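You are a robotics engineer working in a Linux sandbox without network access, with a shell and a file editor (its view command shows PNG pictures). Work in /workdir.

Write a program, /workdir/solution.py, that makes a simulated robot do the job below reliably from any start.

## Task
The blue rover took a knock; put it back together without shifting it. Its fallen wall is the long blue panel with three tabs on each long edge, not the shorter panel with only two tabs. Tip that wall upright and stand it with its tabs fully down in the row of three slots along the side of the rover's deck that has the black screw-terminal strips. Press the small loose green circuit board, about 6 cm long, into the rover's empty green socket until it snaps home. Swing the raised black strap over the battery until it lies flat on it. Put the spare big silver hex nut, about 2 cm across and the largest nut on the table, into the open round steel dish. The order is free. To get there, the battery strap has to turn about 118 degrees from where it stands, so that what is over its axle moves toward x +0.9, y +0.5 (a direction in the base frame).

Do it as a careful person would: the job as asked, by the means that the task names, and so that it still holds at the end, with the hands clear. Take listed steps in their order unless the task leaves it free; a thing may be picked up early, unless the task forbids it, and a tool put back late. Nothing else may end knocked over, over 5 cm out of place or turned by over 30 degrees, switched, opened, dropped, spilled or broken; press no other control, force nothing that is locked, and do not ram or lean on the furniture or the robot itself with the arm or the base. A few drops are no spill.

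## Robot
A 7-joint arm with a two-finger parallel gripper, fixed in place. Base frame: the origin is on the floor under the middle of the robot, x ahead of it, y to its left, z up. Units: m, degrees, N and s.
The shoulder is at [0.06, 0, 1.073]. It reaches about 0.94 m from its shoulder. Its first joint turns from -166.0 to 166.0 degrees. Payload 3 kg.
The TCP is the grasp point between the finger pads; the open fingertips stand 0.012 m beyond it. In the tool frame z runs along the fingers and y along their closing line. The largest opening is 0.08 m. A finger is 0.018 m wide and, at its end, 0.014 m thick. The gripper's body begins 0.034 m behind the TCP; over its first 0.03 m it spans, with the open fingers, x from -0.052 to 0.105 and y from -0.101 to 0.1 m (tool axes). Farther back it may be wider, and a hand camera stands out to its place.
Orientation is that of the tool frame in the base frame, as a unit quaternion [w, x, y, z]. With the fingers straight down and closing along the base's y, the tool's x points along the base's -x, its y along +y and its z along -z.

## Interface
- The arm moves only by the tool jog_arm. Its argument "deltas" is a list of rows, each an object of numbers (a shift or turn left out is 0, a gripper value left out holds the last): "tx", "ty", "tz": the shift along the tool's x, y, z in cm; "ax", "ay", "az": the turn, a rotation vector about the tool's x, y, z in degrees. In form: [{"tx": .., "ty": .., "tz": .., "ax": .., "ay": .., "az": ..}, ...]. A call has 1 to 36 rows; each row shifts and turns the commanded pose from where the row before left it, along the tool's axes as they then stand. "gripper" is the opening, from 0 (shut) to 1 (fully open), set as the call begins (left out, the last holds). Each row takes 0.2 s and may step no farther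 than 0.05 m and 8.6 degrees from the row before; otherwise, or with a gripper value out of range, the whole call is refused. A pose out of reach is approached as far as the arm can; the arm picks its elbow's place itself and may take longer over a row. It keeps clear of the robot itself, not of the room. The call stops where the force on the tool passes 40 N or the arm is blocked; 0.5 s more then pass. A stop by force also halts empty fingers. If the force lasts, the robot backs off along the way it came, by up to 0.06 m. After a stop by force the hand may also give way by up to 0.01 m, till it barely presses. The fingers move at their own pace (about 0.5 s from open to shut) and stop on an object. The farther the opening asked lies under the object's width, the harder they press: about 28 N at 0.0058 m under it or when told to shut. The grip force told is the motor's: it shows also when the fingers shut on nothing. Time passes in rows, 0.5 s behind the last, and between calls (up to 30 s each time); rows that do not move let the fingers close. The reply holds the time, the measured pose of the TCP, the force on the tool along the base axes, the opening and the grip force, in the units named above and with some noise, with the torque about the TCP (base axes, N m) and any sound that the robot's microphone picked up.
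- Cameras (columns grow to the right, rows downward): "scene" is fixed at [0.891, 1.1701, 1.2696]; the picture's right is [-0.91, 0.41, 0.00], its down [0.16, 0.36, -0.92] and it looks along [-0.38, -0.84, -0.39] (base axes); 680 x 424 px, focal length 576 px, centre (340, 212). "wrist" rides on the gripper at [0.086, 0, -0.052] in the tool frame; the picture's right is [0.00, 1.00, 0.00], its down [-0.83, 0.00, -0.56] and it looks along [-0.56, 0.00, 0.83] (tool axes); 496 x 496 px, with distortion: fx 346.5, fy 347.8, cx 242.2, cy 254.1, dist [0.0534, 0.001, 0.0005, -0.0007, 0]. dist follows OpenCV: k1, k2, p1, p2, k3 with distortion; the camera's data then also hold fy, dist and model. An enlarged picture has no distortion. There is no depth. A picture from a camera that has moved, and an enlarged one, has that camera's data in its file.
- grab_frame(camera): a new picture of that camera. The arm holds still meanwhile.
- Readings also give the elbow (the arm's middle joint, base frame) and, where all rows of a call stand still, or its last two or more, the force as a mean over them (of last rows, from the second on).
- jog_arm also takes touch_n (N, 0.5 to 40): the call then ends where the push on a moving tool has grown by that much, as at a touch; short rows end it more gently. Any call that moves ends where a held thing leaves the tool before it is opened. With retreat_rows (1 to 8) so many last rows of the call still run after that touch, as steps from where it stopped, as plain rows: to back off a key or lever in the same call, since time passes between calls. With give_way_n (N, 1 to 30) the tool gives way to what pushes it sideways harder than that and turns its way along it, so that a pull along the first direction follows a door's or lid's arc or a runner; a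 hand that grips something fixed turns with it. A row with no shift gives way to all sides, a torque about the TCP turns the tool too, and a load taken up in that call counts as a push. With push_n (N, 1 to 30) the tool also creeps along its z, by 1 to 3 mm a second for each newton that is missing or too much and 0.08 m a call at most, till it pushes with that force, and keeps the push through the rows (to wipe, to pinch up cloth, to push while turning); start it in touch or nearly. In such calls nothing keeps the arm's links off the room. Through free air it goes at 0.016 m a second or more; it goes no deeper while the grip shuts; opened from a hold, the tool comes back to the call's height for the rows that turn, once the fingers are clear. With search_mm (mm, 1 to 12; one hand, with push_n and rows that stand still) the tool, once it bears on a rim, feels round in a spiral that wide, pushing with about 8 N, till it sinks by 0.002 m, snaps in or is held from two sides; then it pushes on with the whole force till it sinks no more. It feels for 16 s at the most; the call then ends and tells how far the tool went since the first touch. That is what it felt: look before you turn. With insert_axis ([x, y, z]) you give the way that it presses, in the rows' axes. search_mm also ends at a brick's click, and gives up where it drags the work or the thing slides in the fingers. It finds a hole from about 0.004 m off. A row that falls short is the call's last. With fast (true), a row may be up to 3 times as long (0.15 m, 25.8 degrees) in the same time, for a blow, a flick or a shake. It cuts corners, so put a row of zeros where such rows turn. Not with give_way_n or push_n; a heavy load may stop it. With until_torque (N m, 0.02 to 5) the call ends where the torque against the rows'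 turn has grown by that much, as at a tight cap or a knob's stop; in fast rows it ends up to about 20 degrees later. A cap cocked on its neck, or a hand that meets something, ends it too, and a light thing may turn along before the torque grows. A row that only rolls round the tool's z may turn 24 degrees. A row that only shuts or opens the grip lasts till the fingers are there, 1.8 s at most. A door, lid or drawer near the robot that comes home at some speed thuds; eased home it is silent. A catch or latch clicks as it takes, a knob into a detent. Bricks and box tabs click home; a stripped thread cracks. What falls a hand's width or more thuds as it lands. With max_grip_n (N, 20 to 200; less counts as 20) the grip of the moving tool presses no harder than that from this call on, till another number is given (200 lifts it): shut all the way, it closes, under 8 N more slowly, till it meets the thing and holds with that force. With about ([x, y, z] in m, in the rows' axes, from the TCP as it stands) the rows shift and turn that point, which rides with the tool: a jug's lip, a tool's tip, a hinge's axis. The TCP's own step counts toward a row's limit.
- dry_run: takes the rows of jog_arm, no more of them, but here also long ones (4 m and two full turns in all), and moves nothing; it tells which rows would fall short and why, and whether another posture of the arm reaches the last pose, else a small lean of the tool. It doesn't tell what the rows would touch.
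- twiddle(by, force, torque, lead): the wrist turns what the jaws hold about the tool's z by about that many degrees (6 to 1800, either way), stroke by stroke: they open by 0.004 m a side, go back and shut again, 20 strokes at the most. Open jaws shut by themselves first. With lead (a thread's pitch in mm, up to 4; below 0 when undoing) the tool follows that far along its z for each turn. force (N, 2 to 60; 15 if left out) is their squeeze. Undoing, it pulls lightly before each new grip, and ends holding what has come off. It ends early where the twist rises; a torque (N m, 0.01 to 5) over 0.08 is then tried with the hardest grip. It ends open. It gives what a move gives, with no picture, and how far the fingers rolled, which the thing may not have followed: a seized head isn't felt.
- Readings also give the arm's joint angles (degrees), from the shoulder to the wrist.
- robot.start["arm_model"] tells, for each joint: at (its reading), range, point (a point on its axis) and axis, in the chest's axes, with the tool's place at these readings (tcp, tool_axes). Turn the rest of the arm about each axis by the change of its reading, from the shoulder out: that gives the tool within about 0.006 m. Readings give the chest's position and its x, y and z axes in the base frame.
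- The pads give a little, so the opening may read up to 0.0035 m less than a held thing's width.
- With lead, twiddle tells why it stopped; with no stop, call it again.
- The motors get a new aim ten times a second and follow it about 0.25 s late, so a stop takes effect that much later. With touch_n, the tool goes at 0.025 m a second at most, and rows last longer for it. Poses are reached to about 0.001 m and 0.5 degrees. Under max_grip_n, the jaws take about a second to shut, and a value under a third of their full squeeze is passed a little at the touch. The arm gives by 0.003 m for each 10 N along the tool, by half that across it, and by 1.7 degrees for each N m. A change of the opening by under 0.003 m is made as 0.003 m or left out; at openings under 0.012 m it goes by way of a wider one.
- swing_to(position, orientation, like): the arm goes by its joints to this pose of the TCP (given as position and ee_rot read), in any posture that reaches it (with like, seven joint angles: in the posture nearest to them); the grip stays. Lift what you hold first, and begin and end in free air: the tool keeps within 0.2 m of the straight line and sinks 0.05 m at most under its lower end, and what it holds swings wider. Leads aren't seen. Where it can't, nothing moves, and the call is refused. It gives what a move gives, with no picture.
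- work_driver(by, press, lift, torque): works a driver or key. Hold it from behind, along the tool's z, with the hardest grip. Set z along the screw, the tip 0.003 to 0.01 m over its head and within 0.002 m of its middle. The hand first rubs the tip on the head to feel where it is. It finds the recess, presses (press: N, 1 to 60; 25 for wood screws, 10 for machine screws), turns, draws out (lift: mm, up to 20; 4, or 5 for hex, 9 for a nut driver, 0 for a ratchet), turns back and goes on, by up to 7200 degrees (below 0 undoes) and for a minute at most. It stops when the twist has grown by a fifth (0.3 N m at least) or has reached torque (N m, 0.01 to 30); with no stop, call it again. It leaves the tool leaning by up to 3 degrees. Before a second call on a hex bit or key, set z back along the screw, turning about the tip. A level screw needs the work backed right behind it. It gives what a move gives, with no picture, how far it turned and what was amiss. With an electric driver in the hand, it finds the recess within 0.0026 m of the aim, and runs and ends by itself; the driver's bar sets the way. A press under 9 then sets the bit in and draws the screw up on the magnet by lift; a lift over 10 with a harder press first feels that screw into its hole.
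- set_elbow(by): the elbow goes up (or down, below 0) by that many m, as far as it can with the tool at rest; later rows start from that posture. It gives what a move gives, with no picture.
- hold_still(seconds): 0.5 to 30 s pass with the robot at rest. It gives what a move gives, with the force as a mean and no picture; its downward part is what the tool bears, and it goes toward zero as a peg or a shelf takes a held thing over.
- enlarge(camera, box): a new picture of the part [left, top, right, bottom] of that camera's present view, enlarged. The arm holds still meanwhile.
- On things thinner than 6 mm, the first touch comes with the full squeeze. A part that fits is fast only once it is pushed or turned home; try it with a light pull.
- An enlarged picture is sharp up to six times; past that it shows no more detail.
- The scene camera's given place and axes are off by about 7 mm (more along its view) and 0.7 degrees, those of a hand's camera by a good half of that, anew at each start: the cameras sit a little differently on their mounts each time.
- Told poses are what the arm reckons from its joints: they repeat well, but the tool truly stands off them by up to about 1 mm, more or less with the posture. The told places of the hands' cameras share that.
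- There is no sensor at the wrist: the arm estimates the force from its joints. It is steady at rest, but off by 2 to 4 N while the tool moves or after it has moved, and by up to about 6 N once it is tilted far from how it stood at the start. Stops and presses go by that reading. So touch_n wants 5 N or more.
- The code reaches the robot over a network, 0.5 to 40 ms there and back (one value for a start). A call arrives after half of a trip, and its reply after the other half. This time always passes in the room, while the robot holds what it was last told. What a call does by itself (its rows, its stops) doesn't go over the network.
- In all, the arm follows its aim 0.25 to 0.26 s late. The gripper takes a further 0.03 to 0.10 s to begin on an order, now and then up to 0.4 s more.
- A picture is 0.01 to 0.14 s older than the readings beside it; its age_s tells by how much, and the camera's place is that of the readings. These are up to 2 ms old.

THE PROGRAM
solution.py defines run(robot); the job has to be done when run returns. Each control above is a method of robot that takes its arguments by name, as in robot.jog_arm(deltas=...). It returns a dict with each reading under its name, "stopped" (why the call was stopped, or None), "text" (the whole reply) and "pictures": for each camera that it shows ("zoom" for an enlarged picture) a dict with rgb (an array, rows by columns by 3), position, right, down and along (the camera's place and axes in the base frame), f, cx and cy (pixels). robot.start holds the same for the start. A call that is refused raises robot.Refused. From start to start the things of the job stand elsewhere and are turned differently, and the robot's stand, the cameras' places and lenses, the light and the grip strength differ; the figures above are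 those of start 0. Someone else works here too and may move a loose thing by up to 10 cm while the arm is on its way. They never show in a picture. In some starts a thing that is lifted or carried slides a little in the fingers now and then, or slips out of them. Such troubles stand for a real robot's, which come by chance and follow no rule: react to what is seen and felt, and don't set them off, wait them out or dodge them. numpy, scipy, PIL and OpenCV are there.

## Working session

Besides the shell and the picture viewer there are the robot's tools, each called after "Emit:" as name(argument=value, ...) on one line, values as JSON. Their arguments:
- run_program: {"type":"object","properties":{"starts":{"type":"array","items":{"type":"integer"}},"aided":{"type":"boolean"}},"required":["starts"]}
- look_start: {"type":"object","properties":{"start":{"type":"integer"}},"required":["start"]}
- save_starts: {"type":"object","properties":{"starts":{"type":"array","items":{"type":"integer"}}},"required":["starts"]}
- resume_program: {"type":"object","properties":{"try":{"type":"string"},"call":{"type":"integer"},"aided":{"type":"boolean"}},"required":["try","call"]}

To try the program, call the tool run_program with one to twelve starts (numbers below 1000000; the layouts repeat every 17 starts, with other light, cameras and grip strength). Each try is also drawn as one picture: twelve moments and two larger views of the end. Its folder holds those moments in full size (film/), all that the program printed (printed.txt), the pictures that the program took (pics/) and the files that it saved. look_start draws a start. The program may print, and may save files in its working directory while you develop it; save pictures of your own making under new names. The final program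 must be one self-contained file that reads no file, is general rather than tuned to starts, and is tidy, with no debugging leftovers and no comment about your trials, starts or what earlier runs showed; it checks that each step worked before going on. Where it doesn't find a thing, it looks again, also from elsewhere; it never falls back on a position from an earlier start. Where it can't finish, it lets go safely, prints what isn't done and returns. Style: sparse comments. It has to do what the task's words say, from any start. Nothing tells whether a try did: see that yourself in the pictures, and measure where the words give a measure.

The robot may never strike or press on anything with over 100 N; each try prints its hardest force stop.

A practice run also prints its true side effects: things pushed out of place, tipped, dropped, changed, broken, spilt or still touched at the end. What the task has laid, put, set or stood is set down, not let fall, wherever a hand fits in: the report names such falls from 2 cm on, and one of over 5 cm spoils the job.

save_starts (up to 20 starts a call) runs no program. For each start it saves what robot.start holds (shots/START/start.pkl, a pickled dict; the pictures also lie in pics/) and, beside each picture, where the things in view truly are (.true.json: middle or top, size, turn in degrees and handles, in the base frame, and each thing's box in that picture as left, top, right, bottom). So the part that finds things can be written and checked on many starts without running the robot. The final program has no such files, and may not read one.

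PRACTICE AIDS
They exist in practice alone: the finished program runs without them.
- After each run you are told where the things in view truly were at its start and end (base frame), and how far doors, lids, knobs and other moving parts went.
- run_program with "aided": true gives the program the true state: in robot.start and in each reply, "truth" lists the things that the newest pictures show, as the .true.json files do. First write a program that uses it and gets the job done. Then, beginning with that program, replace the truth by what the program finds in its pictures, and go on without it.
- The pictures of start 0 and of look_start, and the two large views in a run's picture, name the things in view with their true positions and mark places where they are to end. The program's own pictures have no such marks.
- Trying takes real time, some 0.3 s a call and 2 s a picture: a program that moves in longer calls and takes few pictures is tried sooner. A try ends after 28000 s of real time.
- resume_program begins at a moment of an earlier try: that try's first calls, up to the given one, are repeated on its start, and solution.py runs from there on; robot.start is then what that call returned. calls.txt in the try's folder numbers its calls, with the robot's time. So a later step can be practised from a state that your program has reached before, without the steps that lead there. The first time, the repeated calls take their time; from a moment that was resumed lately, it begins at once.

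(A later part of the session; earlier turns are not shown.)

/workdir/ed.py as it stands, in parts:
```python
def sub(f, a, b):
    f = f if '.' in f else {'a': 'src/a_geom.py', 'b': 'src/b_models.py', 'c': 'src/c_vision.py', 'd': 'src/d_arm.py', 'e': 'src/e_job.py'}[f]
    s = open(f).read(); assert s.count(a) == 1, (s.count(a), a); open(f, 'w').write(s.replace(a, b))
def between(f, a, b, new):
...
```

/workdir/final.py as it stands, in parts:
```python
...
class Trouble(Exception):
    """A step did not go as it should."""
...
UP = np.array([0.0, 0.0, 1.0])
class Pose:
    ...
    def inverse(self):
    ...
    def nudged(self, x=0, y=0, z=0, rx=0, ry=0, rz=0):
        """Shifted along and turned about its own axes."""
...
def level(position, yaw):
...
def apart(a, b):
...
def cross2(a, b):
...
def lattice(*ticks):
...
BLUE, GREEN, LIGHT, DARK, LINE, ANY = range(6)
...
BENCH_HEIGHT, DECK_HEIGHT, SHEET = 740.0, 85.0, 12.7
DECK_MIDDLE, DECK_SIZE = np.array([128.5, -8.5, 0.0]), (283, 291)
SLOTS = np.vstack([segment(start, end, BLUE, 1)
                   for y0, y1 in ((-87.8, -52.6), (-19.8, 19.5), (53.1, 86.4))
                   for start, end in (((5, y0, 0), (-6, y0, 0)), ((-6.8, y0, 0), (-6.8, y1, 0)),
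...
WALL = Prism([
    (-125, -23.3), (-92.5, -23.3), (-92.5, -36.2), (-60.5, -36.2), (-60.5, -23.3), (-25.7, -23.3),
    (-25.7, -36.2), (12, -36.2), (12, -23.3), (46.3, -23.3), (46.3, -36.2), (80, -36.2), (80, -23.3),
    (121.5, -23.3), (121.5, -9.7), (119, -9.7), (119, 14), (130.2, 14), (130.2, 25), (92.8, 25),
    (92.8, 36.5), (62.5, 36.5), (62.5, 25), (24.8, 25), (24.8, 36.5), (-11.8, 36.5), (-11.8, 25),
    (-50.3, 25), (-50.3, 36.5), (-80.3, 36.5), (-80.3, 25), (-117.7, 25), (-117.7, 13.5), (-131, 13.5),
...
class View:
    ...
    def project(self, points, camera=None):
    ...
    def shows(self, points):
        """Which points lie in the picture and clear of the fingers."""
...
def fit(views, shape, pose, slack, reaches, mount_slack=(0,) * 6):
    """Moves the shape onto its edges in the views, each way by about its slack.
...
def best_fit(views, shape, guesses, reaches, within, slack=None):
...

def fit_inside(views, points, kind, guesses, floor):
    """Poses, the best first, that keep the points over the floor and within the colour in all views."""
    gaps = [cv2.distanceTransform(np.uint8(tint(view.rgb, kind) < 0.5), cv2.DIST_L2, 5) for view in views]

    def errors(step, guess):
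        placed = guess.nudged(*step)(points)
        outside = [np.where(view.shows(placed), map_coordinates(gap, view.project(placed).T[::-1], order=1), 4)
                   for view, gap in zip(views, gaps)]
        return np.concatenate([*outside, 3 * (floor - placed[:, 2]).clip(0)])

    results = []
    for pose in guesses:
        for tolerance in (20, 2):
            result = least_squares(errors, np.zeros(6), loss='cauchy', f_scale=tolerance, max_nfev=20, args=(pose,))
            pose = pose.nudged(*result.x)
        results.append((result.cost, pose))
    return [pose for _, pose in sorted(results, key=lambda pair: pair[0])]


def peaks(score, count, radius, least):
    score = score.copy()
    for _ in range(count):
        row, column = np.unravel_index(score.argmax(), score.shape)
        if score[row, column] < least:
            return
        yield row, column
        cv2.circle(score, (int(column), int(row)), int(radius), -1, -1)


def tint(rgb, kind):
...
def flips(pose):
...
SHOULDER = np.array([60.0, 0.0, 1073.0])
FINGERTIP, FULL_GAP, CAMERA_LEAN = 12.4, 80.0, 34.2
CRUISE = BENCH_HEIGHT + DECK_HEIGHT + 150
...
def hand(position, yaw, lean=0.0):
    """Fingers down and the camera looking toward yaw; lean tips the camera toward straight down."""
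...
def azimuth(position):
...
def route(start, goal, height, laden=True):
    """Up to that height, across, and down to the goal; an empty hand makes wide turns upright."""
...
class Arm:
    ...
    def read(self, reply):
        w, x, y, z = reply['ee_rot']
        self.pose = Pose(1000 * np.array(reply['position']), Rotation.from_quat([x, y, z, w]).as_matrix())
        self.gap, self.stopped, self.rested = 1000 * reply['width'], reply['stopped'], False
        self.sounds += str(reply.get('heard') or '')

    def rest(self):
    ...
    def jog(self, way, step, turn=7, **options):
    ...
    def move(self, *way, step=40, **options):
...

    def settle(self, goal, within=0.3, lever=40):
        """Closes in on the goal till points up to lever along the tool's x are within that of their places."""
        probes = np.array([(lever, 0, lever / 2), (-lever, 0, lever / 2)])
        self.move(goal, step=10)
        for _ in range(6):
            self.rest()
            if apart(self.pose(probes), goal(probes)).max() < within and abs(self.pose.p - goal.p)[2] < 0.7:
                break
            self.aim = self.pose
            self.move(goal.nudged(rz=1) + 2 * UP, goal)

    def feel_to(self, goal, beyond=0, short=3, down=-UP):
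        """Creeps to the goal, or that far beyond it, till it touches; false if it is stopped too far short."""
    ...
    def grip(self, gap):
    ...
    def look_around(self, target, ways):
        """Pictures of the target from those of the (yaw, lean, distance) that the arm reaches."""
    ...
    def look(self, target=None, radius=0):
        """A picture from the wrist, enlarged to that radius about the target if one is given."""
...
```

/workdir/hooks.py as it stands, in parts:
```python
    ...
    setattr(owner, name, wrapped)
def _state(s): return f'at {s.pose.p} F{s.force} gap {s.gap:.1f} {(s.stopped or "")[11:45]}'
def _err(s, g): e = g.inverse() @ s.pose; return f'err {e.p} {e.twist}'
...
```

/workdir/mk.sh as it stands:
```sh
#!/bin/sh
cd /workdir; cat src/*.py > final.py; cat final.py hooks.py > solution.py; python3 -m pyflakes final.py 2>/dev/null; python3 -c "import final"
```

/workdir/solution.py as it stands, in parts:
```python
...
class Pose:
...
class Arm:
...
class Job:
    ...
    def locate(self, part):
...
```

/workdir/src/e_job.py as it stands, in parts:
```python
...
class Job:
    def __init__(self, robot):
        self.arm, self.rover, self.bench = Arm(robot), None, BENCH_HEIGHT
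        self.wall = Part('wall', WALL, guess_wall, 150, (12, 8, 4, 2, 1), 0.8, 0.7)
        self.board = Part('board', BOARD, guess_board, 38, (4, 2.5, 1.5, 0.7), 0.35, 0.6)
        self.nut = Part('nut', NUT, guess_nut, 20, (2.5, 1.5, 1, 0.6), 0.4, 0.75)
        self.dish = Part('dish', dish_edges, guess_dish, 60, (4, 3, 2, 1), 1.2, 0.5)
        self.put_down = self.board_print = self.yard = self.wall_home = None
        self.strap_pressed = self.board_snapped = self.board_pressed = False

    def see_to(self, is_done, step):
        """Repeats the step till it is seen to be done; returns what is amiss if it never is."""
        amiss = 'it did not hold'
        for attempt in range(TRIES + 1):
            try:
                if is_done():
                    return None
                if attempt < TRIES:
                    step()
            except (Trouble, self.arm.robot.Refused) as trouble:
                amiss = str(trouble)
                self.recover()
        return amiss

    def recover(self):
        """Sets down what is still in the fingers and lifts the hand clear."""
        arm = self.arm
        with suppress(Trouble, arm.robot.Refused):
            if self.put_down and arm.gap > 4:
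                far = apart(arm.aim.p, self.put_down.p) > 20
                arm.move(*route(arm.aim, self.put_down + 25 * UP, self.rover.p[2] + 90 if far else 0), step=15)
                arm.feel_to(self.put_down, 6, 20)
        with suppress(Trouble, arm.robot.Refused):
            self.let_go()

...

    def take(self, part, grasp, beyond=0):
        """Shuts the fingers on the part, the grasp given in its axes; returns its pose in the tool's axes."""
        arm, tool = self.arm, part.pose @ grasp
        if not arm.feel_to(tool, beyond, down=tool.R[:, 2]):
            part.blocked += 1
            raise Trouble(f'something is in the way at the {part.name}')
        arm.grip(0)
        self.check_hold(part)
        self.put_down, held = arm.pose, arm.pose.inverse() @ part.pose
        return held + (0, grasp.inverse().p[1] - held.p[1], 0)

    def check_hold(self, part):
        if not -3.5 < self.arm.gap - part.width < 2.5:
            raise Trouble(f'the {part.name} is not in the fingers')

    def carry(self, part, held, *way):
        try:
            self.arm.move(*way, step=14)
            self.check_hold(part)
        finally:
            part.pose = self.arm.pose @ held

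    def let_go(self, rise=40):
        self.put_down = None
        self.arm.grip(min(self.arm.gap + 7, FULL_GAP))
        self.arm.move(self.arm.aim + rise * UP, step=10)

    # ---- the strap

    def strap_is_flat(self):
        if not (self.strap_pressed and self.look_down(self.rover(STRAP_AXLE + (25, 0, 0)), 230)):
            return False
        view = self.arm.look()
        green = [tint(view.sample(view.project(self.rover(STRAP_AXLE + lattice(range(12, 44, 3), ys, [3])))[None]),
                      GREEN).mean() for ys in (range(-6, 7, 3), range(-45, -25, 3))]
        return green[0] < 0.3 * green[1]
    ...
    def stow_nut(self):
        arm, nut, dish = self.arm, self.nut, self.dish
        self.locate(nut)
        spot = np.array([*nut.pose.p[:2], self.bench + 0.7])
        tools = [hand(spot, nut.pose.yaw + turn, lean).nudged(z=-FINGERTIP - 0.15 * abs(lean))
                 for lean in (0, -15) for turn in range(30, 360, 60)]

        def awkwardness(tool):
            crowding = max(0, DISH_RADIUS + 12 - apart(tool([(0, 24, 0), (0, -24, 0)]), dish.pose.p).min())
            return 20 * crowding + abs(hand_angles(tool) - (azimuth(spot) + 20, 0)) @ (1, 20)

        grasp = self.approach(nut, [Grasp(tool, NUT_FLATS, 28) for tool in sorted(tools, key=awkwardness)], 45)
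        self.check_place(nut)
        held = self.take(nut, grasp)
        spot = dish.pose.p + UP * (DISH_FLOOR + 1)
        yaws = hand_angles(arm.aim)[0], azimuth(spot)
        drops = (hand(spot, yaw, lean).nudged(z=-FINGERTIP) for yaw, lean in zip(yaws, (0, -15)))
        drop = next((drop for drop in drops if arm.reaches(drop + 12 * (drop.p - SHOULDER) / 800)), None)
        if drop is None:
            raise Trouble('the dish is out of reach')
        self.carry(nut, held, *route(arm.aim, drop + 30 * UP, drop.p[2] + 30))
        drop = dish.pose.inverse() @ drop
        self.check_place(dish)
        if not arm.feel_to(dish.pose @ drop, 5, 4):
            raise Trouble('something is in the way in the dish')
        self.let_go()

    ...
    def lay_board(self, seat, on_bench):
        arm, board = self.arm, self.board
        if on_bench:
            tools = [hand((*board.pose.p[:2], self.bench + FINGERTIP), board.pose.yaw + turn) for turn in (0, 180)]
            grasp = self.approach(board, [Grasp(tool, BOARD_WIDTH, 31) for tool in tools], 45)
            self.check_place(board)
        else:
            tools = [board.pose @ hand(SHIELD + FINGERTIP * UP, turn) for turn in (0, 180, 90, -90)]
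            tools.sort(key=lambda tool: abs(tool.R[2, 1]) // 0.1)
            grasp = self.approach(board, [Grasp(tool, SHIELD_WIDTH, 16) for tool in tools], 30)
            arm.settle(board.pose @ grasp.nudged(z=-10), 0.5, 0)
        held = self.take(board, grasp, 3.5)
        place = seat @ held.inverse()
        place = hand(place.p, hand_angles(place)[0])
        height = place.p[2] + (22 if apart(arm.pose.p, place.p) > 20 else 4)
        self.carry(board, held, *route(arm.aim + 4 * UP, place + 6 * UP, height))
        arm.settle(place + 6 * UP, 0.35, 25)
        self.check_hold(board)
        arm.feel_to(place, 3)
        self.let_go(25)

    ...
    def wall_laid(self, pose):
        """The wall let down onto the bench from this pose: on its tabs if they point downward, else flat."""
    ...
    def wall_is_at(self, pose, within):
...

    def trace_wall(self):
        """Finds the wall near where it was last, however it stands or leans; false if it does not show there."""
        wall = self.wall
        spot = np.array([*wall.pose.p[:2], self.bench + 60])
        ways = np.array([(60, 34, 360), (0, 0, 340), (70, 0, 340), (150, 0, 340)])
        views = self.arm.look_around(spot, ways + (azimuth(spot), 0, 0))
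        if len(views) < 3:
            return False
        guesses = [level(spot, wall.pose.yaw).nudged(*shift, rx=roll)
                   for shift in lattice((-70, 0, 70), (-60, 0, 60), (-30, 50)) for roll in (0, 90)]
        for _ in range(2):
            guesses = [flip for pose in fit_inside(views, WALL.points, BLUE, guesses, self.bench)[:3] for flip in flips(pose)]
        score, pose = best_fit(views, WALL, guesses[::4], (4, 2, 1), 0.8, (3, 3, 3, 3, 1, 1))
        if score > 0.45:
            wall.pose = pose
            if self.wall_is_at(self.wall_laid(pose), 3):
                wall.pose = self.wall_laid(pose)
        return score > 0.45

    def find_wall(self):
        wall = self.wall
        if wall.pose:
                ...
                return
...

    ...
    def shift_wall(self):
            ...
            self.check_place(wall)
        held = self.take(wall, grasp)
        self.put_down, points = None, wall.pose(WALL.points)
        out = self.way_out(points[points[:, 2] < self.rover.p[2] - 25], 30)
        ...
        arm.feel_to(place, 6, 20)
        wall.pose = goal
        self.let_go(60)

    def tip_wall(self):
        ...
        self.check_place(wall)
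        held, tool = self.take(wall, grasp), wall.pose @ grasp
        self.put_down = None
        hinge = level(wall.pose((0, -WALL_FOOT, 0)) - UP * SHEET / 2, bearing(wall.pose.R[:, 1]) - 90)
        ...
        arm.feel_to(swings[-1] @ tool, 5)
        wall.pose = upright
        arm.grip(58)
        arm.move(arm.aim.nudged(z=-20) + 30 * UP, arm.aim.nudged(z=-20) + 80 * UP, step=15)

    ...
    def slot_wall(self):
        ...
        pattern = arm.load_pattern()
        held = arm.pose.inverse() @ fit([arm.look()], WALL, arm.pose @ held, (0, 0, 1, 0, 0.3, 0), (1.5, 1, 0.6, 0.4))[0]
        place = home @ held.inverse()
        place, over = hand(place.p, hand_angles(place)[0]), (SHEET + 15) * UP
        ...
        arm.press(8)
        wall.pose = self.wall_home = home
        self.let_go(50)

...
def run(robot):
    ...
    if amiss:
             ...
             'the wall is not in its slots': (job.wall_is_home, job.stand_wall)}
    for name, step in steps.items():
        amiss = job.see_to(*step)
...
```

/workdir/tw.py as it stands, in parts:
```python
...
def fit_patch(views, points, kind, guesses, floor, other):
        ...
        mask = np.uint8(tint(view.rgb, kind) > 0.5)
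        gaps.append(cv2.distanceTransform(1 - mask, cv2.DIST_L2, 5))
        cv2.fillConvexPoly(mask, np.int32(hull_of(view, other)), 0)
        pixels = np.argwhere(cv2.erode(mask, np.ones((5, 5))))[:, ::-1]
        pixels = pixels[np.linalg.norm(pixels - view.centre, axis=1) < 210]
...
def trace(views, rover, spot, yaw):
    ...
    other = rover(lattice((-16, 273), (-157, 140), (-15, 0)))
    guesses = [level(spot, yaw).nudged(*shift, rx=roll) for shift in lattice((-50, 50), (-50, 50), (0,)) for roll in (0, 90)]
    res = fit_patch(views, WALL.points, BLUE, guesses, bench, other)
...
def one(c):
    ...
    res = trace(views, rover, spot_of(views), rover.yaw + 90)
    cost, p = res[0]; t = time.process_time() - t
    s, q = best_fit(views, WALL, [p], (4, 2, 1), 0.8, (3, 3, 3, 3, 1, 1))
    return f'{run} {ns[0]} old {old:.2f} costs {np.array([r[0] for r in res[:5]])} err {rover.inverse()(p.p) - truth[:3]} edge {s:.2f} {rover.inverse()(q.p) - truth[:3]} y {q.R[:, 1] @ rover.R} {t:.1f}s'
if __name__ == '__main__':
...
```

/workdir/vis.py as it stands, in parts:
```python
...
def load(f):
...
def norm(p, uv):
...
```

```bash
cd /workdir; python3 - <<'EOF'
s=open('tw.py').read()
s=s.replace("gaps.append(cv2.distanceTransform(1 - mask, cv2.DIST_L2, 5))","gaps.append((cv2.distanceTransform(1 - mask, cv2.DIST_L2, 5) - 1.5).clip(0))")
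s=s.replace("cv2.erode(mask, np.ones((5, 5))))[:, ::-1]","cv2.morphologyEx(cv2.morphologyEx(mask, cv2.MORPH_OPEN, np.ones((5, 5))), cv2.MORPH_GRADIENT, np.ones((2,2))))[:, ::-1]")
s=s.replace("rx=roll) for shift in lattice((-50, 50), (-50, 50), (0,)) for roll in (0, 90)]","rz=turn).nudged(rx=roll) for shift in lattice((-50, 50), (-50, 50), (0,)) for roll in (0, 90) for turn in (0, 60, -60)]")
s=s.replace("s, q = best_fit(views, WALL, [p], (4, 2, 1), 0.8, (3, 3, 3, 3, 1, 1))","s, q = best_fit(views, WALL, [r[1] for r in res[:6]], (10, 7, 4, 2, 1), 0.8, (8, 8, 8, 3, 3, 3))")
s=s.replace("cost, p = res[0]; t = time.process_time() - t","cost, p = res[0]").replace("    return f'{run}","    t = time.process_time() - t\n    return f'{run}")
open('tw.py','w').write(s)
EOF
OMP_NUM_THREADS=1 python3 tw.py
```

```text
(27, 1) 22 old 0.24 costs [0.58 0.59 0.65 0.66 0.69] err [-0.72  0.04  1.33] edge 0.87 [-0.07  0.17 -0.04] y [0.   0.38 0.92] 6.1s
(27, 1) 36 old 0.35 costs [0.73 0.78 0.83 0.83 0.84] err [-1.2   0.97  1.13] edge 0.84 [-0.15  0.34 -0.17] y [0.   0.38 0.93] 4.2s
(27, 1) 49 old 0.38 costs [0.73 0.73 0.74 0.74 0.79] err [-1.42 -9.3   7.82] edge 0.83 [-0.23  0.01 -0.69] y [0.   0.38 0.93] 4.1s
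(27, 1) 62 old 0.40 costs [0.62 0.65 0.67 0.69 0.7 ] err [ -1.82 -11.29   5.56] edge 0.73 [-1.08 -0.11  0.12] y [0.03 0.38 0.93] 4.3s
(27, 1) 75 old 0.56 costs [0.72 0.73 0.74 0.75 0.79] err [-1.61  0.29  2.71] edge 0.83 [-0.46 -0.31  0.34] y [0.   0.38 0.93] 4.3s
(27, 1) 79 old 0.49 costs [0.72 0.73 0.77 0.78 0.83] err [-1.23 -0.05  0.55] edge 0.90 [-0.28  0.37 -0.54] y [0.   0.38 0.92] 5.6s
(27, 1) 84 old 0.99 costs [0.66 0.69 0.75 0.75 0.79] err [-0.13 -0.24  2.43] edge 0.99 [ 0.51 -0.44 -0.94] y [-0. -0.  1.] 3.7s
(27, 2) 20 old 0.88 costs [0.47 0.57 0.59 0.62 0.66] err [0.05 0.39 0.78] edge 0.89 [ 0.16 -0.34 -1.09] y [0. 0. 1.] 5.4s
(27, 2) 26 old 0.98 costs [0.52 0.53 0.64 0.65 0.68] err [-0.75  0.08  0.04] edge 0.98 [-0.11 -0.17 -1.25] y [-0. -0.  1.] 5.1s
(27, 2) 39 old 0.23 costs [0.6  0.6  0.66 0.66 0.69] err [-0.72 -0.69  2.05] edge 0.91 [-0.38 -0.6  -0.14] y [-0.    0.38  0.93] 5.7s
(27, 2) 53 old 0.30 costs [0.71 0.71 0.79 0.79 0.82] err [-1.18 -0.95  1.47] edge 0.91 [-0.18 -0.8  -0.31] y [-0.    0.38  0.93] 5.3s
(27, 2) 67 old 0.31 costs [0.69 0.71 0.77 0.77 0.8 ] err [-0.73 -0.66  0.76] edge 0.90 [-0.23 -0.83 -0.51] y [0.   0.38 0.93] 5.4s
(27, 2) 81 old 0.91 costs [0.63 0.64 0.68 0.68 0.75] err [-0.9  -0.45  2.  ] edge 0.91 [-0.24 -0.67 -0.14] y [0.   0.37 0.93] 5.3s
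(27, 2) 86 old 0.98 costs [0.63 0.64 0.73 0.74 0.78] err [-0.44  0.38  1.87] edge 0.98 [-0.06 -0.81 -0.71] y [-0.  0.  1.] 5.3s
(27, 2) 100 old 0.12 costs [2.   2.02 2.02 2.03 2.05] err [  3.   -53.88  10.33] edge 0.31 [  0.61 -55.    -0.7 ] y [-0.03  0.01 -1.  ] 4.6s
(27, 2) 113 old 0.11 costs [2.07 2.12 2.14 2.16 2.36] err [  5.05 -54.17  20.27] edge 0.46 [ -0.17 -68.64  -0.55] y [-0. -0.  1.] 5.2s
(27, 3) 21 old 0.34 costs [0.69 0.69 0.76 0.78 0.78] err [-1.07 -0.9   0.37] edge 0.91 [-0.51 -0.51 -0.88] y [0.   0.38 0.92] 6.0s
(27, 3) 35 old 0.39 costs [0.62 0.62 0.71 0.71 0.73] err [-0.58 -0.41 -1.41] edge 0.85 [-0.67 -0.7  -1.61] y [0.01 0.38 0.92] 5.4s
(27, 3) 49 old 0.90 costs [0.67 0.67 0.76 0.76 0.79] err [-0.29 -0.1  -0.41] edge 0.90 [-0.5  -0.58 -1.37] y [0.   0.38 0.92] 4.9s
(27, 3) 54 old 0.99 costs [0.62 0.65 0.77 0.78 0.82] err [-1.13  0.07 -0.62] edge 0.99 [-0.32 -0.37 -1.66] y [-0.  0.  1.] 4.5s
(27, 3) 68 old 0.31 costs [0.16 0.16 0.26 0.27 0.3 ] err [ 0.19 -0.    0.09] edge 0.68 [ 0.03  0.03 -0.84] y [-0.  0.  1.] 5.5s
(27, 3) 82 old 0.28 costs [0.17 0.17 0.24 0.25 0.33] err [ 0.49 -0.84 -0.5 ] edge 0.69 [-0.42 -0.23 -1.14] y [0. 0. 1.] 5.0s
(27, 3) 96 old 0.30 costs [0.16 0.18 0.25 0.26 0.31] err [-0.54 -0.06 -0.48] edge 0.67 [-0.25 -0.11 -1.14] y [0.01 0.   1.  ] 4.6s
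(27, 3) 110 old 0.31 costs [0.16 0.17 0.25 0.26 0.31] err [-0.5  -0.16 -1.21] edge 0.69 [-0.26 -0.05 -1.65] y [0.01 0.   1.  ] 4.8s
(27, 5) 21 old 0.37 costs [0.73 0.8  0.81 0.81 0.83] err [-0.25 -0.04  0.87] edge 0.83 [ 0.22  0.12 -0.29] y [-0.    0.38  0.93] 4.7s
(27, 5) 35 old 0.31 costs [0.77 0.78 0.84 0.84 0.89] err [-0.21  0.51  1.29] edge 0.84 [ 0.25  0.53 -0.49] y [0.   0.38 0.93] 4.7s
(27, 5) 49 old 0.32 costs [0.8  0.82 0.87 0.9  0.92] err [-0.15  0.44  1.85] edge 0.85 [0.26 0.37 0.01] y [0.   0.38 0.93] 4.4s
(27, 5) 63 old 0.86 costs [0.75 0.76 0.81 0.81 0.86] err [-0.71  0.64  1.24] edge 0.86 [ 0.02  0.34 -0.37] y [0.01 0.38 0.93] 4.3s
(27, 5) 68 old 0.95 costs [0.58 0.6  0.66 0.66 0.76] err [0.48 0.91 0.57] edge 0.95 [ 0.69  0.73 -0.4 ] y [ 0. -0.  1.] 4.4s
```

```bash
cd /workdir; python3 - <<'EOF'
import cv2,glob,numpy as np,pickle
ims=[pickle.load(open(f'shots/{s}/start.pkl','rb'))['pictures']['scene']['rgb'][...,::-1] for s in (0,1,3,5,7,9)]
cv2.imwrite('v/m.png',np.vstack([np.hstack(ims[:3]),np.hstack(ims[3:])]))
EOF
```

```text
(no output)
```

View /workdir/v/m.png

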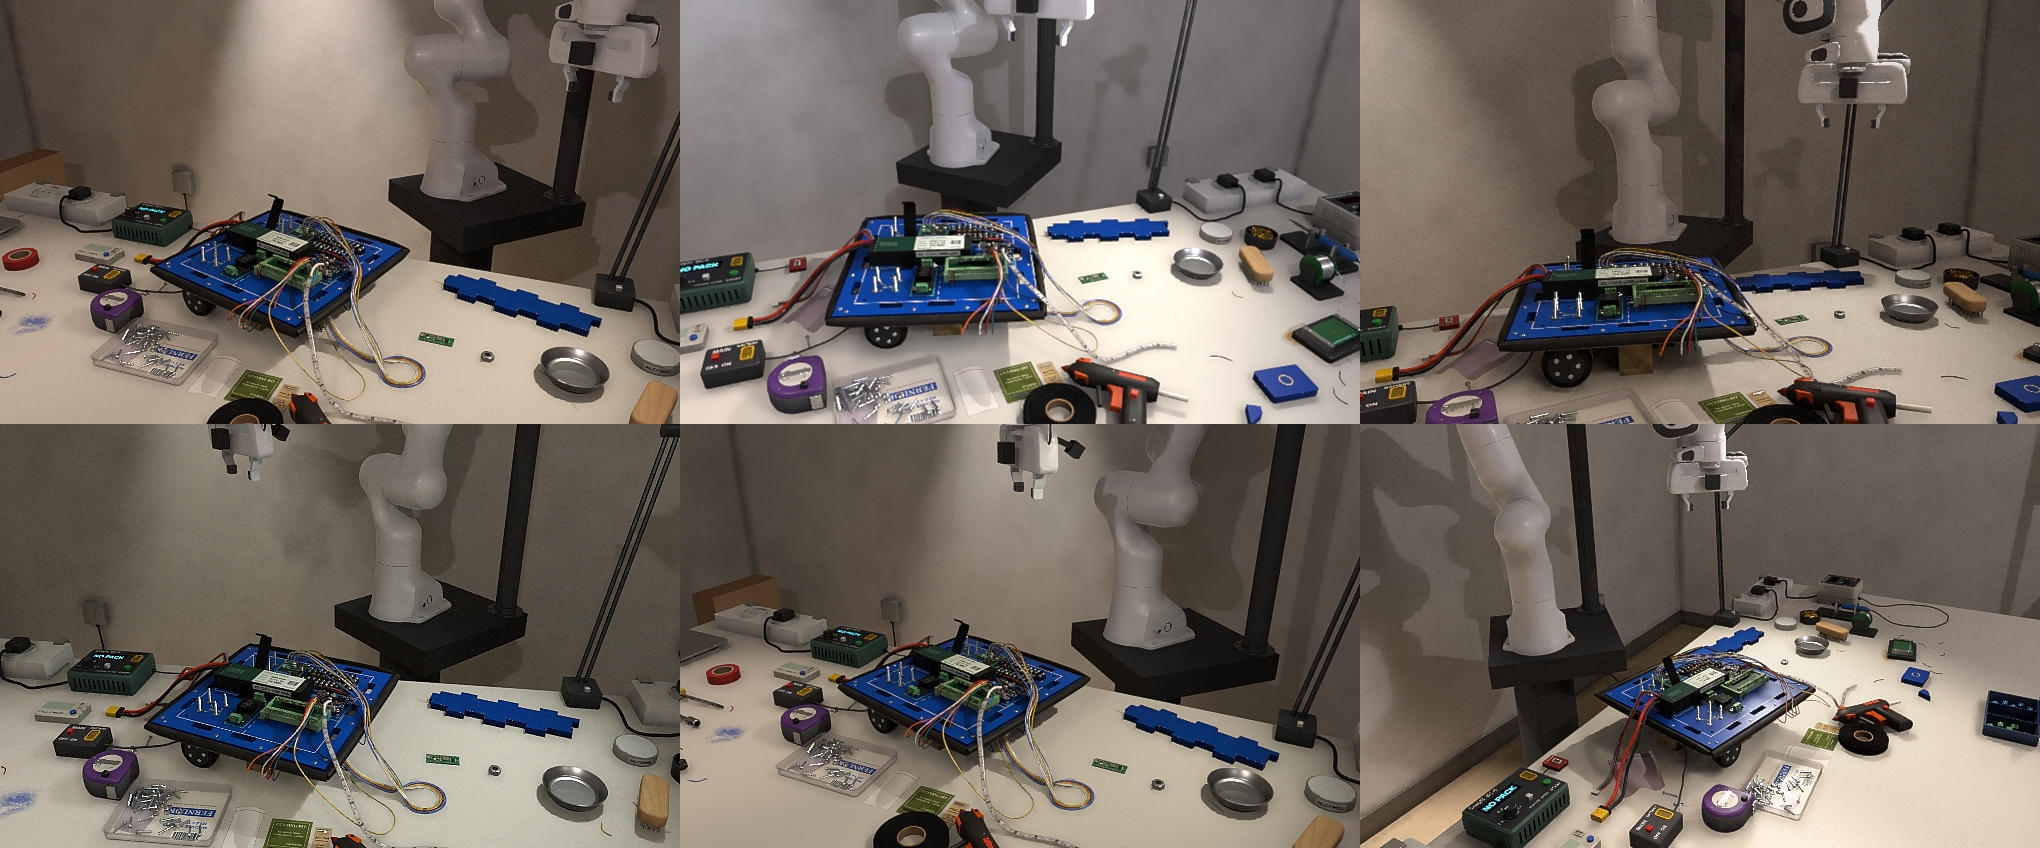

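```bash
cd /workdir; for d in runs/026_* runs/024_start1[0-4]; do echo == $d; grep -E "calibrate" $d/trace.txt | cut -c1-60; awk '/trace_board|board_is_on/{p=1} /seat_board/{p=0} p' $d/trace.txt | grep -vE "fit " | cut -c1-170 | tail -9; done
```

```text
== runs/026_start11
v5 calibrate <[438.73 211.17 825.11] z[0. 0. 1.] yaw30.51> m
v30 grip (14.80) at [567.7 344.9 862.7] F[-1.3 -1.   1. ] gap 14.9 
v33 trace_board True <[ 0.68  0.31 -0.94] z[-0.  0.  1.] yaw-0.11>
v33 board_is_on (<[570.3  340.92 848.56] z[0. 0. 1.] yaw-59.86>) -> True
v33 settle err [-0.31 -0.3   0.06] [ 0.31  0.09 -0.  ]
v33 feel_to True err [-0.22 -0.25 -1.34] [ 0.31  0.09 -0.  ] at [570.2 340.6 864.8] F[-0.7 -0.1  0.7] gap 0.0 row 6: the force on the tool chang
v33 press (10,) at [570.9 341.1 864.5] F[-4.  -2.  10.2] gap 0.0 
v33 press (14,) at [570.9 341.1 864.4] F[-3.6 -2.1 13.7] gap 0.0 
  !! snap None at [570.5 340.8 863.3] F[-7.5 -4.1 18.3] gap 0.0 
v33 press (18,) at [570.5 340.8 863.3] F[-7.5 -4.1 18.3] gap 0.0 
== runs/026_start13
v5 calibrate <[508.51 282.16 824.25] z[0. 0. 1.] yaw30.49> m
v30 grip (26.30) at [639.5 411.1 860.6] F[-0.5  1.2  1.3] gap 26.4 
v33 trace_board True <[ 0.04  0.28 -0.5 ] z[0.01 0.01 1.  ] yaw0.05>
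v33 board_is_on (<[639.48 411.83 847.86] z[0. 0. 1.] yaw-59.62>) -> True
v33 settle err [ 0.29 -0.15 -0.04] [ 0.53  0.23 -0.16]
v33 feel_to True err [ 0.1  -0.03 -1.44] [ 0.53  0.23 -0.16] at [639.4 411.9 864.2] F[ 0.9 -1.1  3.3] gap 0.0 row 6: the force on the tool chang
v33 press (10,) at [639.5 411.8 864. ] F[-0.3 -0.7 10.5] gap 0.0 
v33 press (14,) at [639.6 411.8 863.9] F[-1.6 -1.5 14.1] gap 0.0 
  !! snap None at [639.1 412.  862.8] F[-4.9 -2.5 15.3] gap 0.0 
v33 press (18,) at [639.1 412.  862.8] F[-4.9 -2.5 15.3] gap 0.0 
== runs/026_start18
v5 calibrate <[508.49 281.1  825.1 ] z[0. 0. 1.] yaw30.68> m
v30 grip (26.70) at [639.9 411.5 860.1] F[-2.7  2.  -0.3] gap 26.7 
v33 trace_board True <[ 0.77  0.83 -0.65] z[-0.    0.01  1.  ] yaw-0.02>
v33 board_is_on (<[639.89 411.04 848.88] z[0. 0. 1.] yaw-59.39>) -> True
v33 settle err [ 0.41  0.02 -0.02] [ 0.06  0.1  -0.14]
v33 feel_to True err [ 0.29  0.42 -0.12] [ 0.21  0.14 -0.14] at [640.1 411.5 863.9] F[-1.   0.2 -0.9] gap 0.0 row 7: the force on the tool chang
v33 press (10,) at [640.4 411.8 863.5] F[-5.  -2.7 10.1] gap 0.0 
v33 press (14,) at [640.5 411.8 863.4] F[-6.3 -3.7 13.7] gap 0.0 
  !! snap None at [640.1 411.4 862.3] F[-8.1 -5.3 18.5] gap 0.0 
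v33 press (18,) at [640.1 411.4 862.3] F[-8.1 -5.3 18.5] gap 0.0 
== runs/026_start4
v5 calibrate <[507.8  210.14 824.58] z[0. 0. 1.] yaw30.42> m
v28 grip (26.60) at [640.  340.2 860.6] F[-1.9  1.5  0.8] gap 26.6 
v31 trace_board True <[ 0.93  1.46 -0.12] z[0.01 0.   1.  ] yaw0.63>
v31 board_is_on (<[639.46 339.58 847.86] z[0. 0. 1.] yaw-59.59>) -> True
v31 settle err [-0.16 -0.28 -0.44] [-0.26  0.01  0.  ]
v31 feel_to True err [-0.26 -0.1  -0.44] [-0.36  0.07  0.  ] at [639.5 339.3 863.2] F[0.9 1.5 1.1] gap 0.0 row 7: the force on the tool chang
v31 press (10,) at [639.9 339.6 862.9] F[-2.  -0.2  9.8] gap 0.0 
v31 press (14,) at [640.  339.8 862.5] F[-4.7 -1.8 15. ] gap 0.0 
  !! snap None at [639.6 339.3 861.8] F[-5.2 -2.7 16.9] gap 0.0 
v31 press (18,) at [639.6 339.3 861.8] F[-5.2 -2.7 16.9] gap 0.0 
== runs/024_start10
v5 calibrate <[473.09 246.31 825.23] z[0. 0. 1.] yaw30.46> m
v22 feel_to True err [ 0.25  0.12 -0.09] [0.31 0.09 0.08] at [605.2 375.4 860.3] F[ 0.3 -0.6  0.6] gap 19.6 row 7: the force on the tool chang
v22 grip (26.60) at [605.2 375.4 860.3] F[ 0.5 -0.3 -0.3] gap 26.6 
v25 trace_board True <[ 0.38  0.07 -0.85] z[-0.    0.01  1.  ] yaw0.30>
v25 board_is_on (<[604.57 376.1  848.64] z[0. 0. 1.] yaw-59.54>) -> True
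v25 settle err [-0.12 -0.38  0.04] [ 0.14 -0.21 -0.16]
v25 feel_to True err [-0.2   0.15 -0.36] [ 0.14 -0.21 -0.16] at [604.8 376.  863.9] F[ 1.3 -0.6 -0.8] gap 0.0 row 7: the force on the tool chang
v25 press (10,) at [605.2 376.3 863.7] F[-1.1 -0.2  8.6] gap 0.0 
  !! snap None at [604.8 376.1 862.5] F[-4.6 -3.3 14.6] gap 0.0 
v25 press (14,) at [604.8 376.1 862.5] F[-4.6 -3.3 14.6] gap 0.0 
== runs/024_start11
v5 calibrate <[438.23 211.87 826.08] z[0. 0. 1.] yaw30.24> m
v22 grip (26.50) at [570.2 340.2 861.2] F[-0.8  0.1  1. ] gap 26.6 
v25 trace_board True <[ 0.8   0.83 -1.15] z[-0.    0.01  1.  ] yaw-0.05>
v25 board_is_on (<[570.08 341.29 849.93] z[0. 0. 1.] yaw-59.79>) -> True
v25 settle err [-0.19  0.15  0.63] [-0.09  0.31 -0.1 ]
v25 feel_to True err [-0.29  0.32 -0.37] [-0.09  0.31 -0.1 ] at [570.5 341.2 865.2] F[-0.6 -0.5  1.1] gap 0.0 row 7: the force on the tool chang
v25 press (10,) at [570.9 341.5 864.8] F[-1.3 -1.7 10.2] gap 0.0 
v25 press (14,) at [571.2 341.6 864.4] F[-2.5 -2.5 14. ] gap 0.0 
  !! snap None at [571.1 341.3 863.6] F[-4.2 -3.9 18.2] gap 0.0 
v25 press (18,) at [571.1 341.3 863.6] F[-4.2 -3.9 18.2] gap 0.0 
== runs/024_start12
v5 calibrate <[437.74 210.72 824.82] z[0. 0. 1.] yaw30.47> m
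v30 grip (26.50) at [569.5 341.2 860.5] F[0.7 0.  0.3] gap 26.5 
v33 trace_board True <[ 0.58  0.86 -0.11] z[0.01 0.01 1.  ] yaw1.08>
v33 board_is_on (<[569.12 340.5  848.74] z[0. 0. 1.] yaw-59.43>) -> True
v33 settle err [0.1  0.04 0.04] [0.21 0.14 0.1 ]
v33 feel_to True err [-0.28  0.28 -0.26] [0.27 0.24 0.1 ] at [569.5 340.4 863.9] F[-0.1 -1.5  0.5] gap 0.0 row 7: the force on the tool chang
v33 press (10,) at [569.6 340.7 863.6] F[-1.4 -3.2  9.5] gap 0.0 
v33 press (14,) at [569.7 340.9 863.4] F[-2.8 -4.4 13.5] gap 0.0 
  !! snap None at [569.5 340.7 862.4] F[-6.6 -6.3 18.2] gap 0.0 
v33 press (18,) at [569.5 340.7 862.4] F[-6.6 -6.3 18.2] gap 0.0 
== runs/024_start13
v5 calibrate <[508.44 282.17 824.38] z[0. 0. 1.] yaw30.48> m
v38 grip (26.30) at [639.  413.1 860.6] F[0.1 0.9 2.7] gap 26.4 
v41 trace_board True <[-0.42 -0.17  0.73] z[0.01 0.01 1.  ] yaw-0.49>
v41 board_is_on (<[639.28 411.88 848.11] z[0. 0. 1.] yaw-59.55>) -> True
v41 settle err [0.31 0.09 0.11] [ 0.01  0.26 -0.41]
v41 feel_to True err [ 0.67  0.07 -1.19] [ 0.11  0.2  -0.41] at [639.  412.5 864.2] F[0.1 1.3 0.8] gap 0.0 row 6: the force on the tool chang
v41 press (10,) at [639.4 412.7 863.8] F[-2.8 -0.3 11. ] gap 0.0 
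v41 press (14,) at [639.5 412.7 863.8] F[-3.7 -0.8 13.1] gap 0.0 
  !! snap None at [639.1 412.4 862.9] F[-4.3 -2.  18.1] gap 0.0 
v41 press (18,) at [639.1 412.4 862.9] F[-4.3 -2.  18.1] gap 0.0 
== runs/024_start14
v5 calibrate <[437.31 282.29 825.56] z[0. 0. 1.] yaw30.11> m
v30 grip (26.50) at [569.8 411.2 860.4] F[1.  0.2 0.2] gap 26.7 
v33 trace_board True <[-0.97  0.03  0.08] z[0.01 0.01 1.  ] yaw0.11>
v33 board_is_on (<[569.1  412.1  849.15] z[0. 0. 1.] yaw-59.87>) -> True
v33 settle err [-0.36  0.02  0.05] [0.06 0.1  0.2 ]
v33 feel_to True err [-0.26 -0.15 -0.05] [0.06 0.1  0.2 ] at [569.1 411.8 864.1] F[-0.5 -1.1  1.2] gap 0.0 row 7: the force on the tool chang
v33 press (10,) at [569.4 412.  863.8] F[-2.5 -2.9  9.1] gap 0.0 
v33 press (14,) at [569.5 412.  863.7] F[-2.1 -3.8 12.5] gap 0.0 
  !! snap None at [569.3 411.7 862.4] F[-6.3 -6.1 17.4] gap 0.0 
v33 press (18,) at [569.3 411.7 862.4] F[-6.3 -6.1 17.4] gap 0.0 
```

```bash
cd /workdir; cp -r src old/src_v3; cat ed.py; python3 - <<'EOF'
from ed import *
between('c', 'def fit_inside(', 'def peaks(', '''def hull_in(view, points):
    pixels = view.project(points).clip(-5000, 5000)
    return pixels[cv2.convexHull(np.float32(pixels), returnPoints=False)[:, 0]]


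def fit_to_colour(views, points, kind, guesses, floor, other):
    """Poses over the floor, the best first, in which the points span all of the colour and no more.

    What shows of that colour within the other points belongs to another thing."""
    gaps, rims = [], []
    for view in views:
        mask = np.uint8(tint(view.rgb, kind) > 0.5)
        gaps.append((cv2.distanceTransform(1 - mask, cv2.DIST_L2, 5) - 1.5).clip(0))
        cv2.fillConvexPoly(mask, np.int32(hull_in(view, other)), 0)
        mask = cv2.morphologyEx(mask, cv2.MORPH_OPEN, np.ones((5, 5)))
        rim = np.argwhere(cv2.morphologyEx(mask, cv2.MORPH_GRADIENT, np.ones((2, 2))))[:, ::-1]
        rim = rim[apart(rim, view.centre) < 210]
        rims.append(rim[::len(rim) // 60 + 1])

    def errors(step, guess):
        placed = guess.nudged(*step)(points)
        parts = [3 * (floor - placed[:, 2]).clip(0)]
        for view, gap, rim in zip(views, gaps, rims):
            hull = hull_in(view, placed)
            sides = np.roll(hull, -1, 0) - hull
            parts.append((cross2(rim[:, None] - hull, sides) / (apart(sides, 0) + 1e-9)).max(1).clip(0))
            parts.append(np.where(view.shows(placed), map_coordinates(gap, view.project(placed).T[::-1], order=1), 4))
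        return np.concatenate(parts)

    def refined(pose):
        for tolerance in (20, 2):
            result = least_squares(errors, np.zeros(6), loss='cauchy', f_scale=tolerance, max_nfev=20, args=(pose,))
            pose = pose.nudged(*result.x)
        return result.cost, pose

    for _ in range(3):
        poses = [pose for _, pose in sorted(map(refined, guesses), key=lambda pair: pair[0])]
        guesses = flips(poses[0]) + flips(poses[1])
    return poses


''')
sub('b', "DECK_MIDDLE, DECK_SIZE = np.array([128.5, -8.5, 0.0]), (283, 291)\n", "DECK_MIDDLE, DECK_SIZE = np.array([128.5, -8.5, 0.0]), (283, 291)\nDECK_CORNERS = lattice((-16, 273), (-157, 140), (-15, 0))\n")
sub('d', "        self.sounds += str(reply.get('heard') or '')\n", "        self.joints = reply['joint angles']\n        self.sounds += str(reply.get('heard') or '')\n")
sub('d', "    def settle(self,", '''    def unwind(self):
        """The shoulder's joints wind up against each other as the hand turns to and fro; this sets them back."""
        if abs(self.joints[2]) > 50:
            goal = hand(REST_PLACE, 45)
            self.jog(route(self.aim, goal, REST_PLACE[2], laden=False), 40)
            orientation = np.roll(Rotation.from_matrix(goal.R).as_quat(), 1).tolist()
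            self.read(self.robot.swing_to(position=(goal.p / 1000).tolist(), orientation=orientation, like=REST_JOINTS))
            self.aim = self.pose

    def settle(self,''')
sub('d', "FINGERTIP, FULL_GAP", "REST_PLACE, REST_JOINTS = np.array([480.0, 150.0, 1130.0]), [20, -20, 0, 130, 0, 70, -25]\nFINGERTIP, FULL_GAP")
sub('e', "        self.put_down = self.board_print =", "        self.load = self.held = self.put_down = None\n        self.board_print =")
sub('e', "            try:\n                if is_done():", "            try:\n                self.arm.unwind()\n                if is_done():")
sub('e', '''            if self.put_down and arm.gap > 4:
''', '''            if self.put_down:
                arm.grip(0)
                self.check_hold()
''')
between('e', '    def take(', '    # ---- the strap', '''    def take(self, part, grasp, beyond=0):
        """Shuts the fingers on the part, the grasp given in its axes."""
        arm, tool = self.arm, part.pose @ grasp
        if not arm.feel_to(tool, beyond, down=tool.R[:, 2]):
            part.blocked += 1
            raise Trouble(f'something is in the way at the {part.name}')
        arm.grip(0)
        held = arm.pose.inverse() @ part.pose
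        self.load, self.held, self.put_down = part, held + (0, grasp.inverse().p[1] - held.p[1], 0), arm.pose
        self.check_hold()

    def check_hold(self):
        if not -3.5 < self.arm.gap - self.load.width < 2.5:
            raise Trouble(f'the {self.load.name} is not in the fingers')

    def carry(self, *way):
        self.arm.move(*way, step=14)
        self.load.pose = self.arm.pose @ self.held
        self.check_hold()

    def let_go(self, rise=40):
        if self.load:
            self.load.pose = self.arm.pose @ self.held
        self.load = self.put_down = None
        self.arm.grip(min(self.arm.gap + 7, FULL_GAP))
        self.arm.move(self.arm.aim + rise * UP, step=10)

''')
import re
s = open('src/e_job.py').read()
s = re.sub(r'self\.carry\(\w+, held, ', 'self.carry(', s)
s = re.sub(r'self\.check_hold\(\w+\)', 'self.check_hold()', s)
s = s.replace('held = self.take(', 'self.take(')
s = s.replace("held, tool = self.take(wall, grasp), wall.pose @ grasp\n        self.put_down = None", "self.take(wall, grasp)\n        self.put_down, tool = None, wall.pose @ grasp")
s = s.replace("        held = arm.pose.inverse() @ fit([arm.look()], WALL, arm.pose @ held, (0, 0, 1, 0, 0.3, 0), (1.5, 1, 0.6, 0.4))[0]\n",
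 "        seen, _ = fit([arm.look()], WALL, arm.pose @ self.held, (0, 0, 1, 0, 0.3, 0), (1.5, 1, 0.6, 0.4))\n        self.held = arm.pose.inverse() @ seen\n")
s = s.replace('@ held.inverse()', '@ self.held.inverse()')
s = s.replace("        wall.pose = goal\n        self.let_go(60)", "        self.let_go(60)")
s = s.replace("        wall.pose = upright\n        arm.grip(58)", "        self.load, wall.pose = None, upright\n        arm.grip(58)")
s = s.replace("        wall.pose = self.wall_home = home\n", "        self.wall_home = home\n")
open('src/e_job.py', 'w').write(s)
between('e', '    def trace_wall(', '    def find_wall(', '''    def trace_wall(self):
        """Finds the wall near where it was last, however it stands or leans; false if it does not show there."""
        pose, ways = self.wall.pose, np.array([(60, 34, 360), (0, 0, 340), (70, 0, 340), (150, 0, 340)])
        for _ in range(2):
            spot = np.array([*pose.p[:2], self.bench + 60])
            views = self.arm.look_around(spot, ways + (azimuth(spot), 0, 0))
            if len(views) < 2:
                break
            guesses = [level(spot, pose.yaw).nudged(*shift, rz=turn).nudged(rx=roll)
                       for shift in lattice((-50, 50), (-50, 50), [0]) for turn in (0, 60, -60) for roll in (0, 90)]
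            guesses = fit_to_colour(views, WALL.points, BLUE, guesses, self.bench, self.rover(DECK_CORNERS))
            score, pose = best_fit(views, WALL, guesses[:6], (10, 7, 4, 2, 1), 0.8, (8, 8, 8, 3, 3, 3))
            if score > 0.6:
                self.wall.pose = pose
                if self.wall_is_at(self.wall_laid(pose), 3):
                    self.wall.pose = self.wall_laid(pose)
                return True
        return False

''')
between('e', '    for name, step in steps.items():', '\n\n\n\n', '''    # The second round checks that all still holds.
    for _ in range(2):
        faults = {name: job.see_to(*step) for name, step in steps.items()}
    for name, amiss in faults.items():
        if amiss:
            print(f'Not done, {name}: {amiss}')
''') if False else None
s = open('src/e_job.py').read()
i = s.index('    for name, step in steps.items():')
s = s[:i] + '''    # The second round checks that all still holds.
    for _ in range(2):
        faults = {name: job.see_to(*step) for name, step in steps.items()}
    for name, amiss in faults.items():
        if amiss:
            print(f'Not done, {name}: {amiss}')
'''
open('src/e_job.py', 'w').write(s)
EOF
grep -n "held" src/e_job.py; ./mk.sh
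```

```text
def sub(f, a, b):
    f = f if '.' in f else {'a': 'src/a_geom.py', 'b': 'src/b_models.py', 'c': 'src/c_vision.py', 'd': 'src/d_arm.py', 'e': 'src/e_job.py'}[f]
    s = open(f).read(); assert s.count(a) == 1, (s.count(a), a); open(f, 'w').write(s.replace(a, b))
def between(f, a, b, new):
    f = f if '.' in f else {'a': 'src/a_geom.py', 'b': 'src/b_models.py', 'c': 'src/c_vision.py', 'd': 'src/d_arm.py', 'e': 'src/e_job.py'}[f]
    s = open(f).read(); i = s.index(a); j = s.index(b, i) if b else len(s); open(f, 'w').write(s[:i] + new + s[j:])
16:        self.load = self.held = self.put_down = None
169:        held = arm.pose.inverse() @ part.pose
170:        self.load, self.held, self.put_down = part, held + (0, grasp.inverse().p[1] - held.p[1], 0), arm.pose
179:        self.load.pose = self.arm.pose @ self.held
184:            self.load.pose = self.arm.pose @ self.held
284:        place = seat @ self.held.inverse()
402:        self.put_down = place = goal @ self.held.inverse()
406:        levelled = self.wall_laid(wall.pose + across) @ self.held.inverse() + 35 * UP
443:        seen, _ = fit([arm.look()], WALL, arm.pose @ self.held, (0, 0, 1, 0, 0.3, 0), (1.5, 1, 0.6, 0.4))
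444:        self.held = arm.pose.inverse() @ seen
445:        place = home @ self.held.inverse()
```

```bash
cd /workdir; python3 - <<'EOF'
from ed import *
sub('e', '''                arm.grip(0)
                self.check_hold()
                far''', '''                arm.grip(0)
            if self.put_down and arm.gap > 1:
                far''')
sub('hooks.py', "def _state(s): return f'at {s.pose.p} F{s.force} gap", "def _state(s): return f'at {s.pose.p} j{s.joints[0]:.0f},{s.joints[2]:.0f} F{s.force} gap")
s = open('hooks.py').read() + '''
_unw = Arm.unwind
def _unw2(self):
    j = list(self.joints); _unw(self)
    if j != list(self.joints): print('unwound', j[:3], self.joints[:3], self.stopped)
Arm.unwind = _unw2
'''
open('hooks.py', 'w').write(s)
EOF
cat > h_drop.py <<'EOF'

# ---- practice harness: forced drops
import os
_rng = np.random.default_rng(int.from_bytes(os.urandom(4), 'little'))
def _truth(job, name):
    r = job.arm.robot.grab_frame(camera='wrist')
    for t in r.get('truth', []):
        if t['name'] == name: return job.rover.inverse()(1000 * np.array(t['centre'])).round(1), round(t['yaw'] - job.rover.yaw), t.get('tilt')
_carry = Job.carry
def _carry2(self, *way):
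    arm, name = self.arm, self.load.name
    if DROPS.get(name):
        pts = [arm.aim, *way]; u = DROPS[name][0]
        for i, (a, b) in enumerate(zip(pts, pts[1:])):
            ua, ub = (self.rover.inverse()(p.p)[1] for p in (a, b))
            if (ua - u) * (ub - u) < 0 and abs(ua - ub) > 10 and (name != 'wall' or abs(self.rover.inverse()(a.p)[0]) < 10):
                DROPS[name].pop(0)
                d = (b.p - a.p) / np.linalg.norm(b.p - a.p); t = (u - ua) / (ub - ua)
                tw = (a.inverse() @ b).twist * t
                m = Pose(a.p + t * (b.p - a.p) - 8 * d, a.nudged(0, 0, 0, *tw).R)
                _carry(self, *way[:i], m)
                arm.jog([arm.aim + 16 * d], 8, gripper=(arm.gap + 10) / 80)
                if name == 'wall': arm.jog([arm.aim + 30 * UP], 14)
                raise Trouble(f'forced drop of {name} at {u}')
    return _carry(self, *way)
Job.carry = _carry2
_fw = Job.find_wall
def _fw2(self):
    try: _fw(self)
    finally:
        w = self.rover.inverse() @ self.wall.pose
        print(' est', w.p.round(1), 'x', w.R[:, 0], 'y', w.R[:, 1], 'true', _truth(self, 'slotted wall panel'))
Job.find_wall = _fw2
_tb = Job.trace_board
def _tb2(self):
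    r = _tb(self); w = self.rover.inverse() @ self.board.pose
    print(' board', r, w.p.round(1), 'z', w.R[:, 2], 'true', _truth(self, 'controller module')); return r
Job.trace_board = _tb2
def run(robot):
    global DROPS
    job = Job(robot)
    job.see_to(lambda: job.rover, job.find_rover)
    job.locate(job.dish)
    if MODE == 'wall':
        DROPS = dict(wall=[int(u) for u in _rng.uniform((130, 5, 5), (300, 130, 300))])
        print(job.see_to(job.wall_is_home, job.stand_wall))
    if MODE == 'board':
        DROPS = dict(board=[int(u) for u in _rng.uniform((55,), (250,))], nut=[int(_rng.uniform(350, 440))])
        print(job.see_to(job.nut_is_in_dish, job.stow_nut))
        print(job.see_to(lambda: job.board_snapped, job.seat_board))
EOF
./mk.sh; cat h_drop.py >> solution.py; echo "MODE='wall'" >> solution.py
```

```text
(no output)
```

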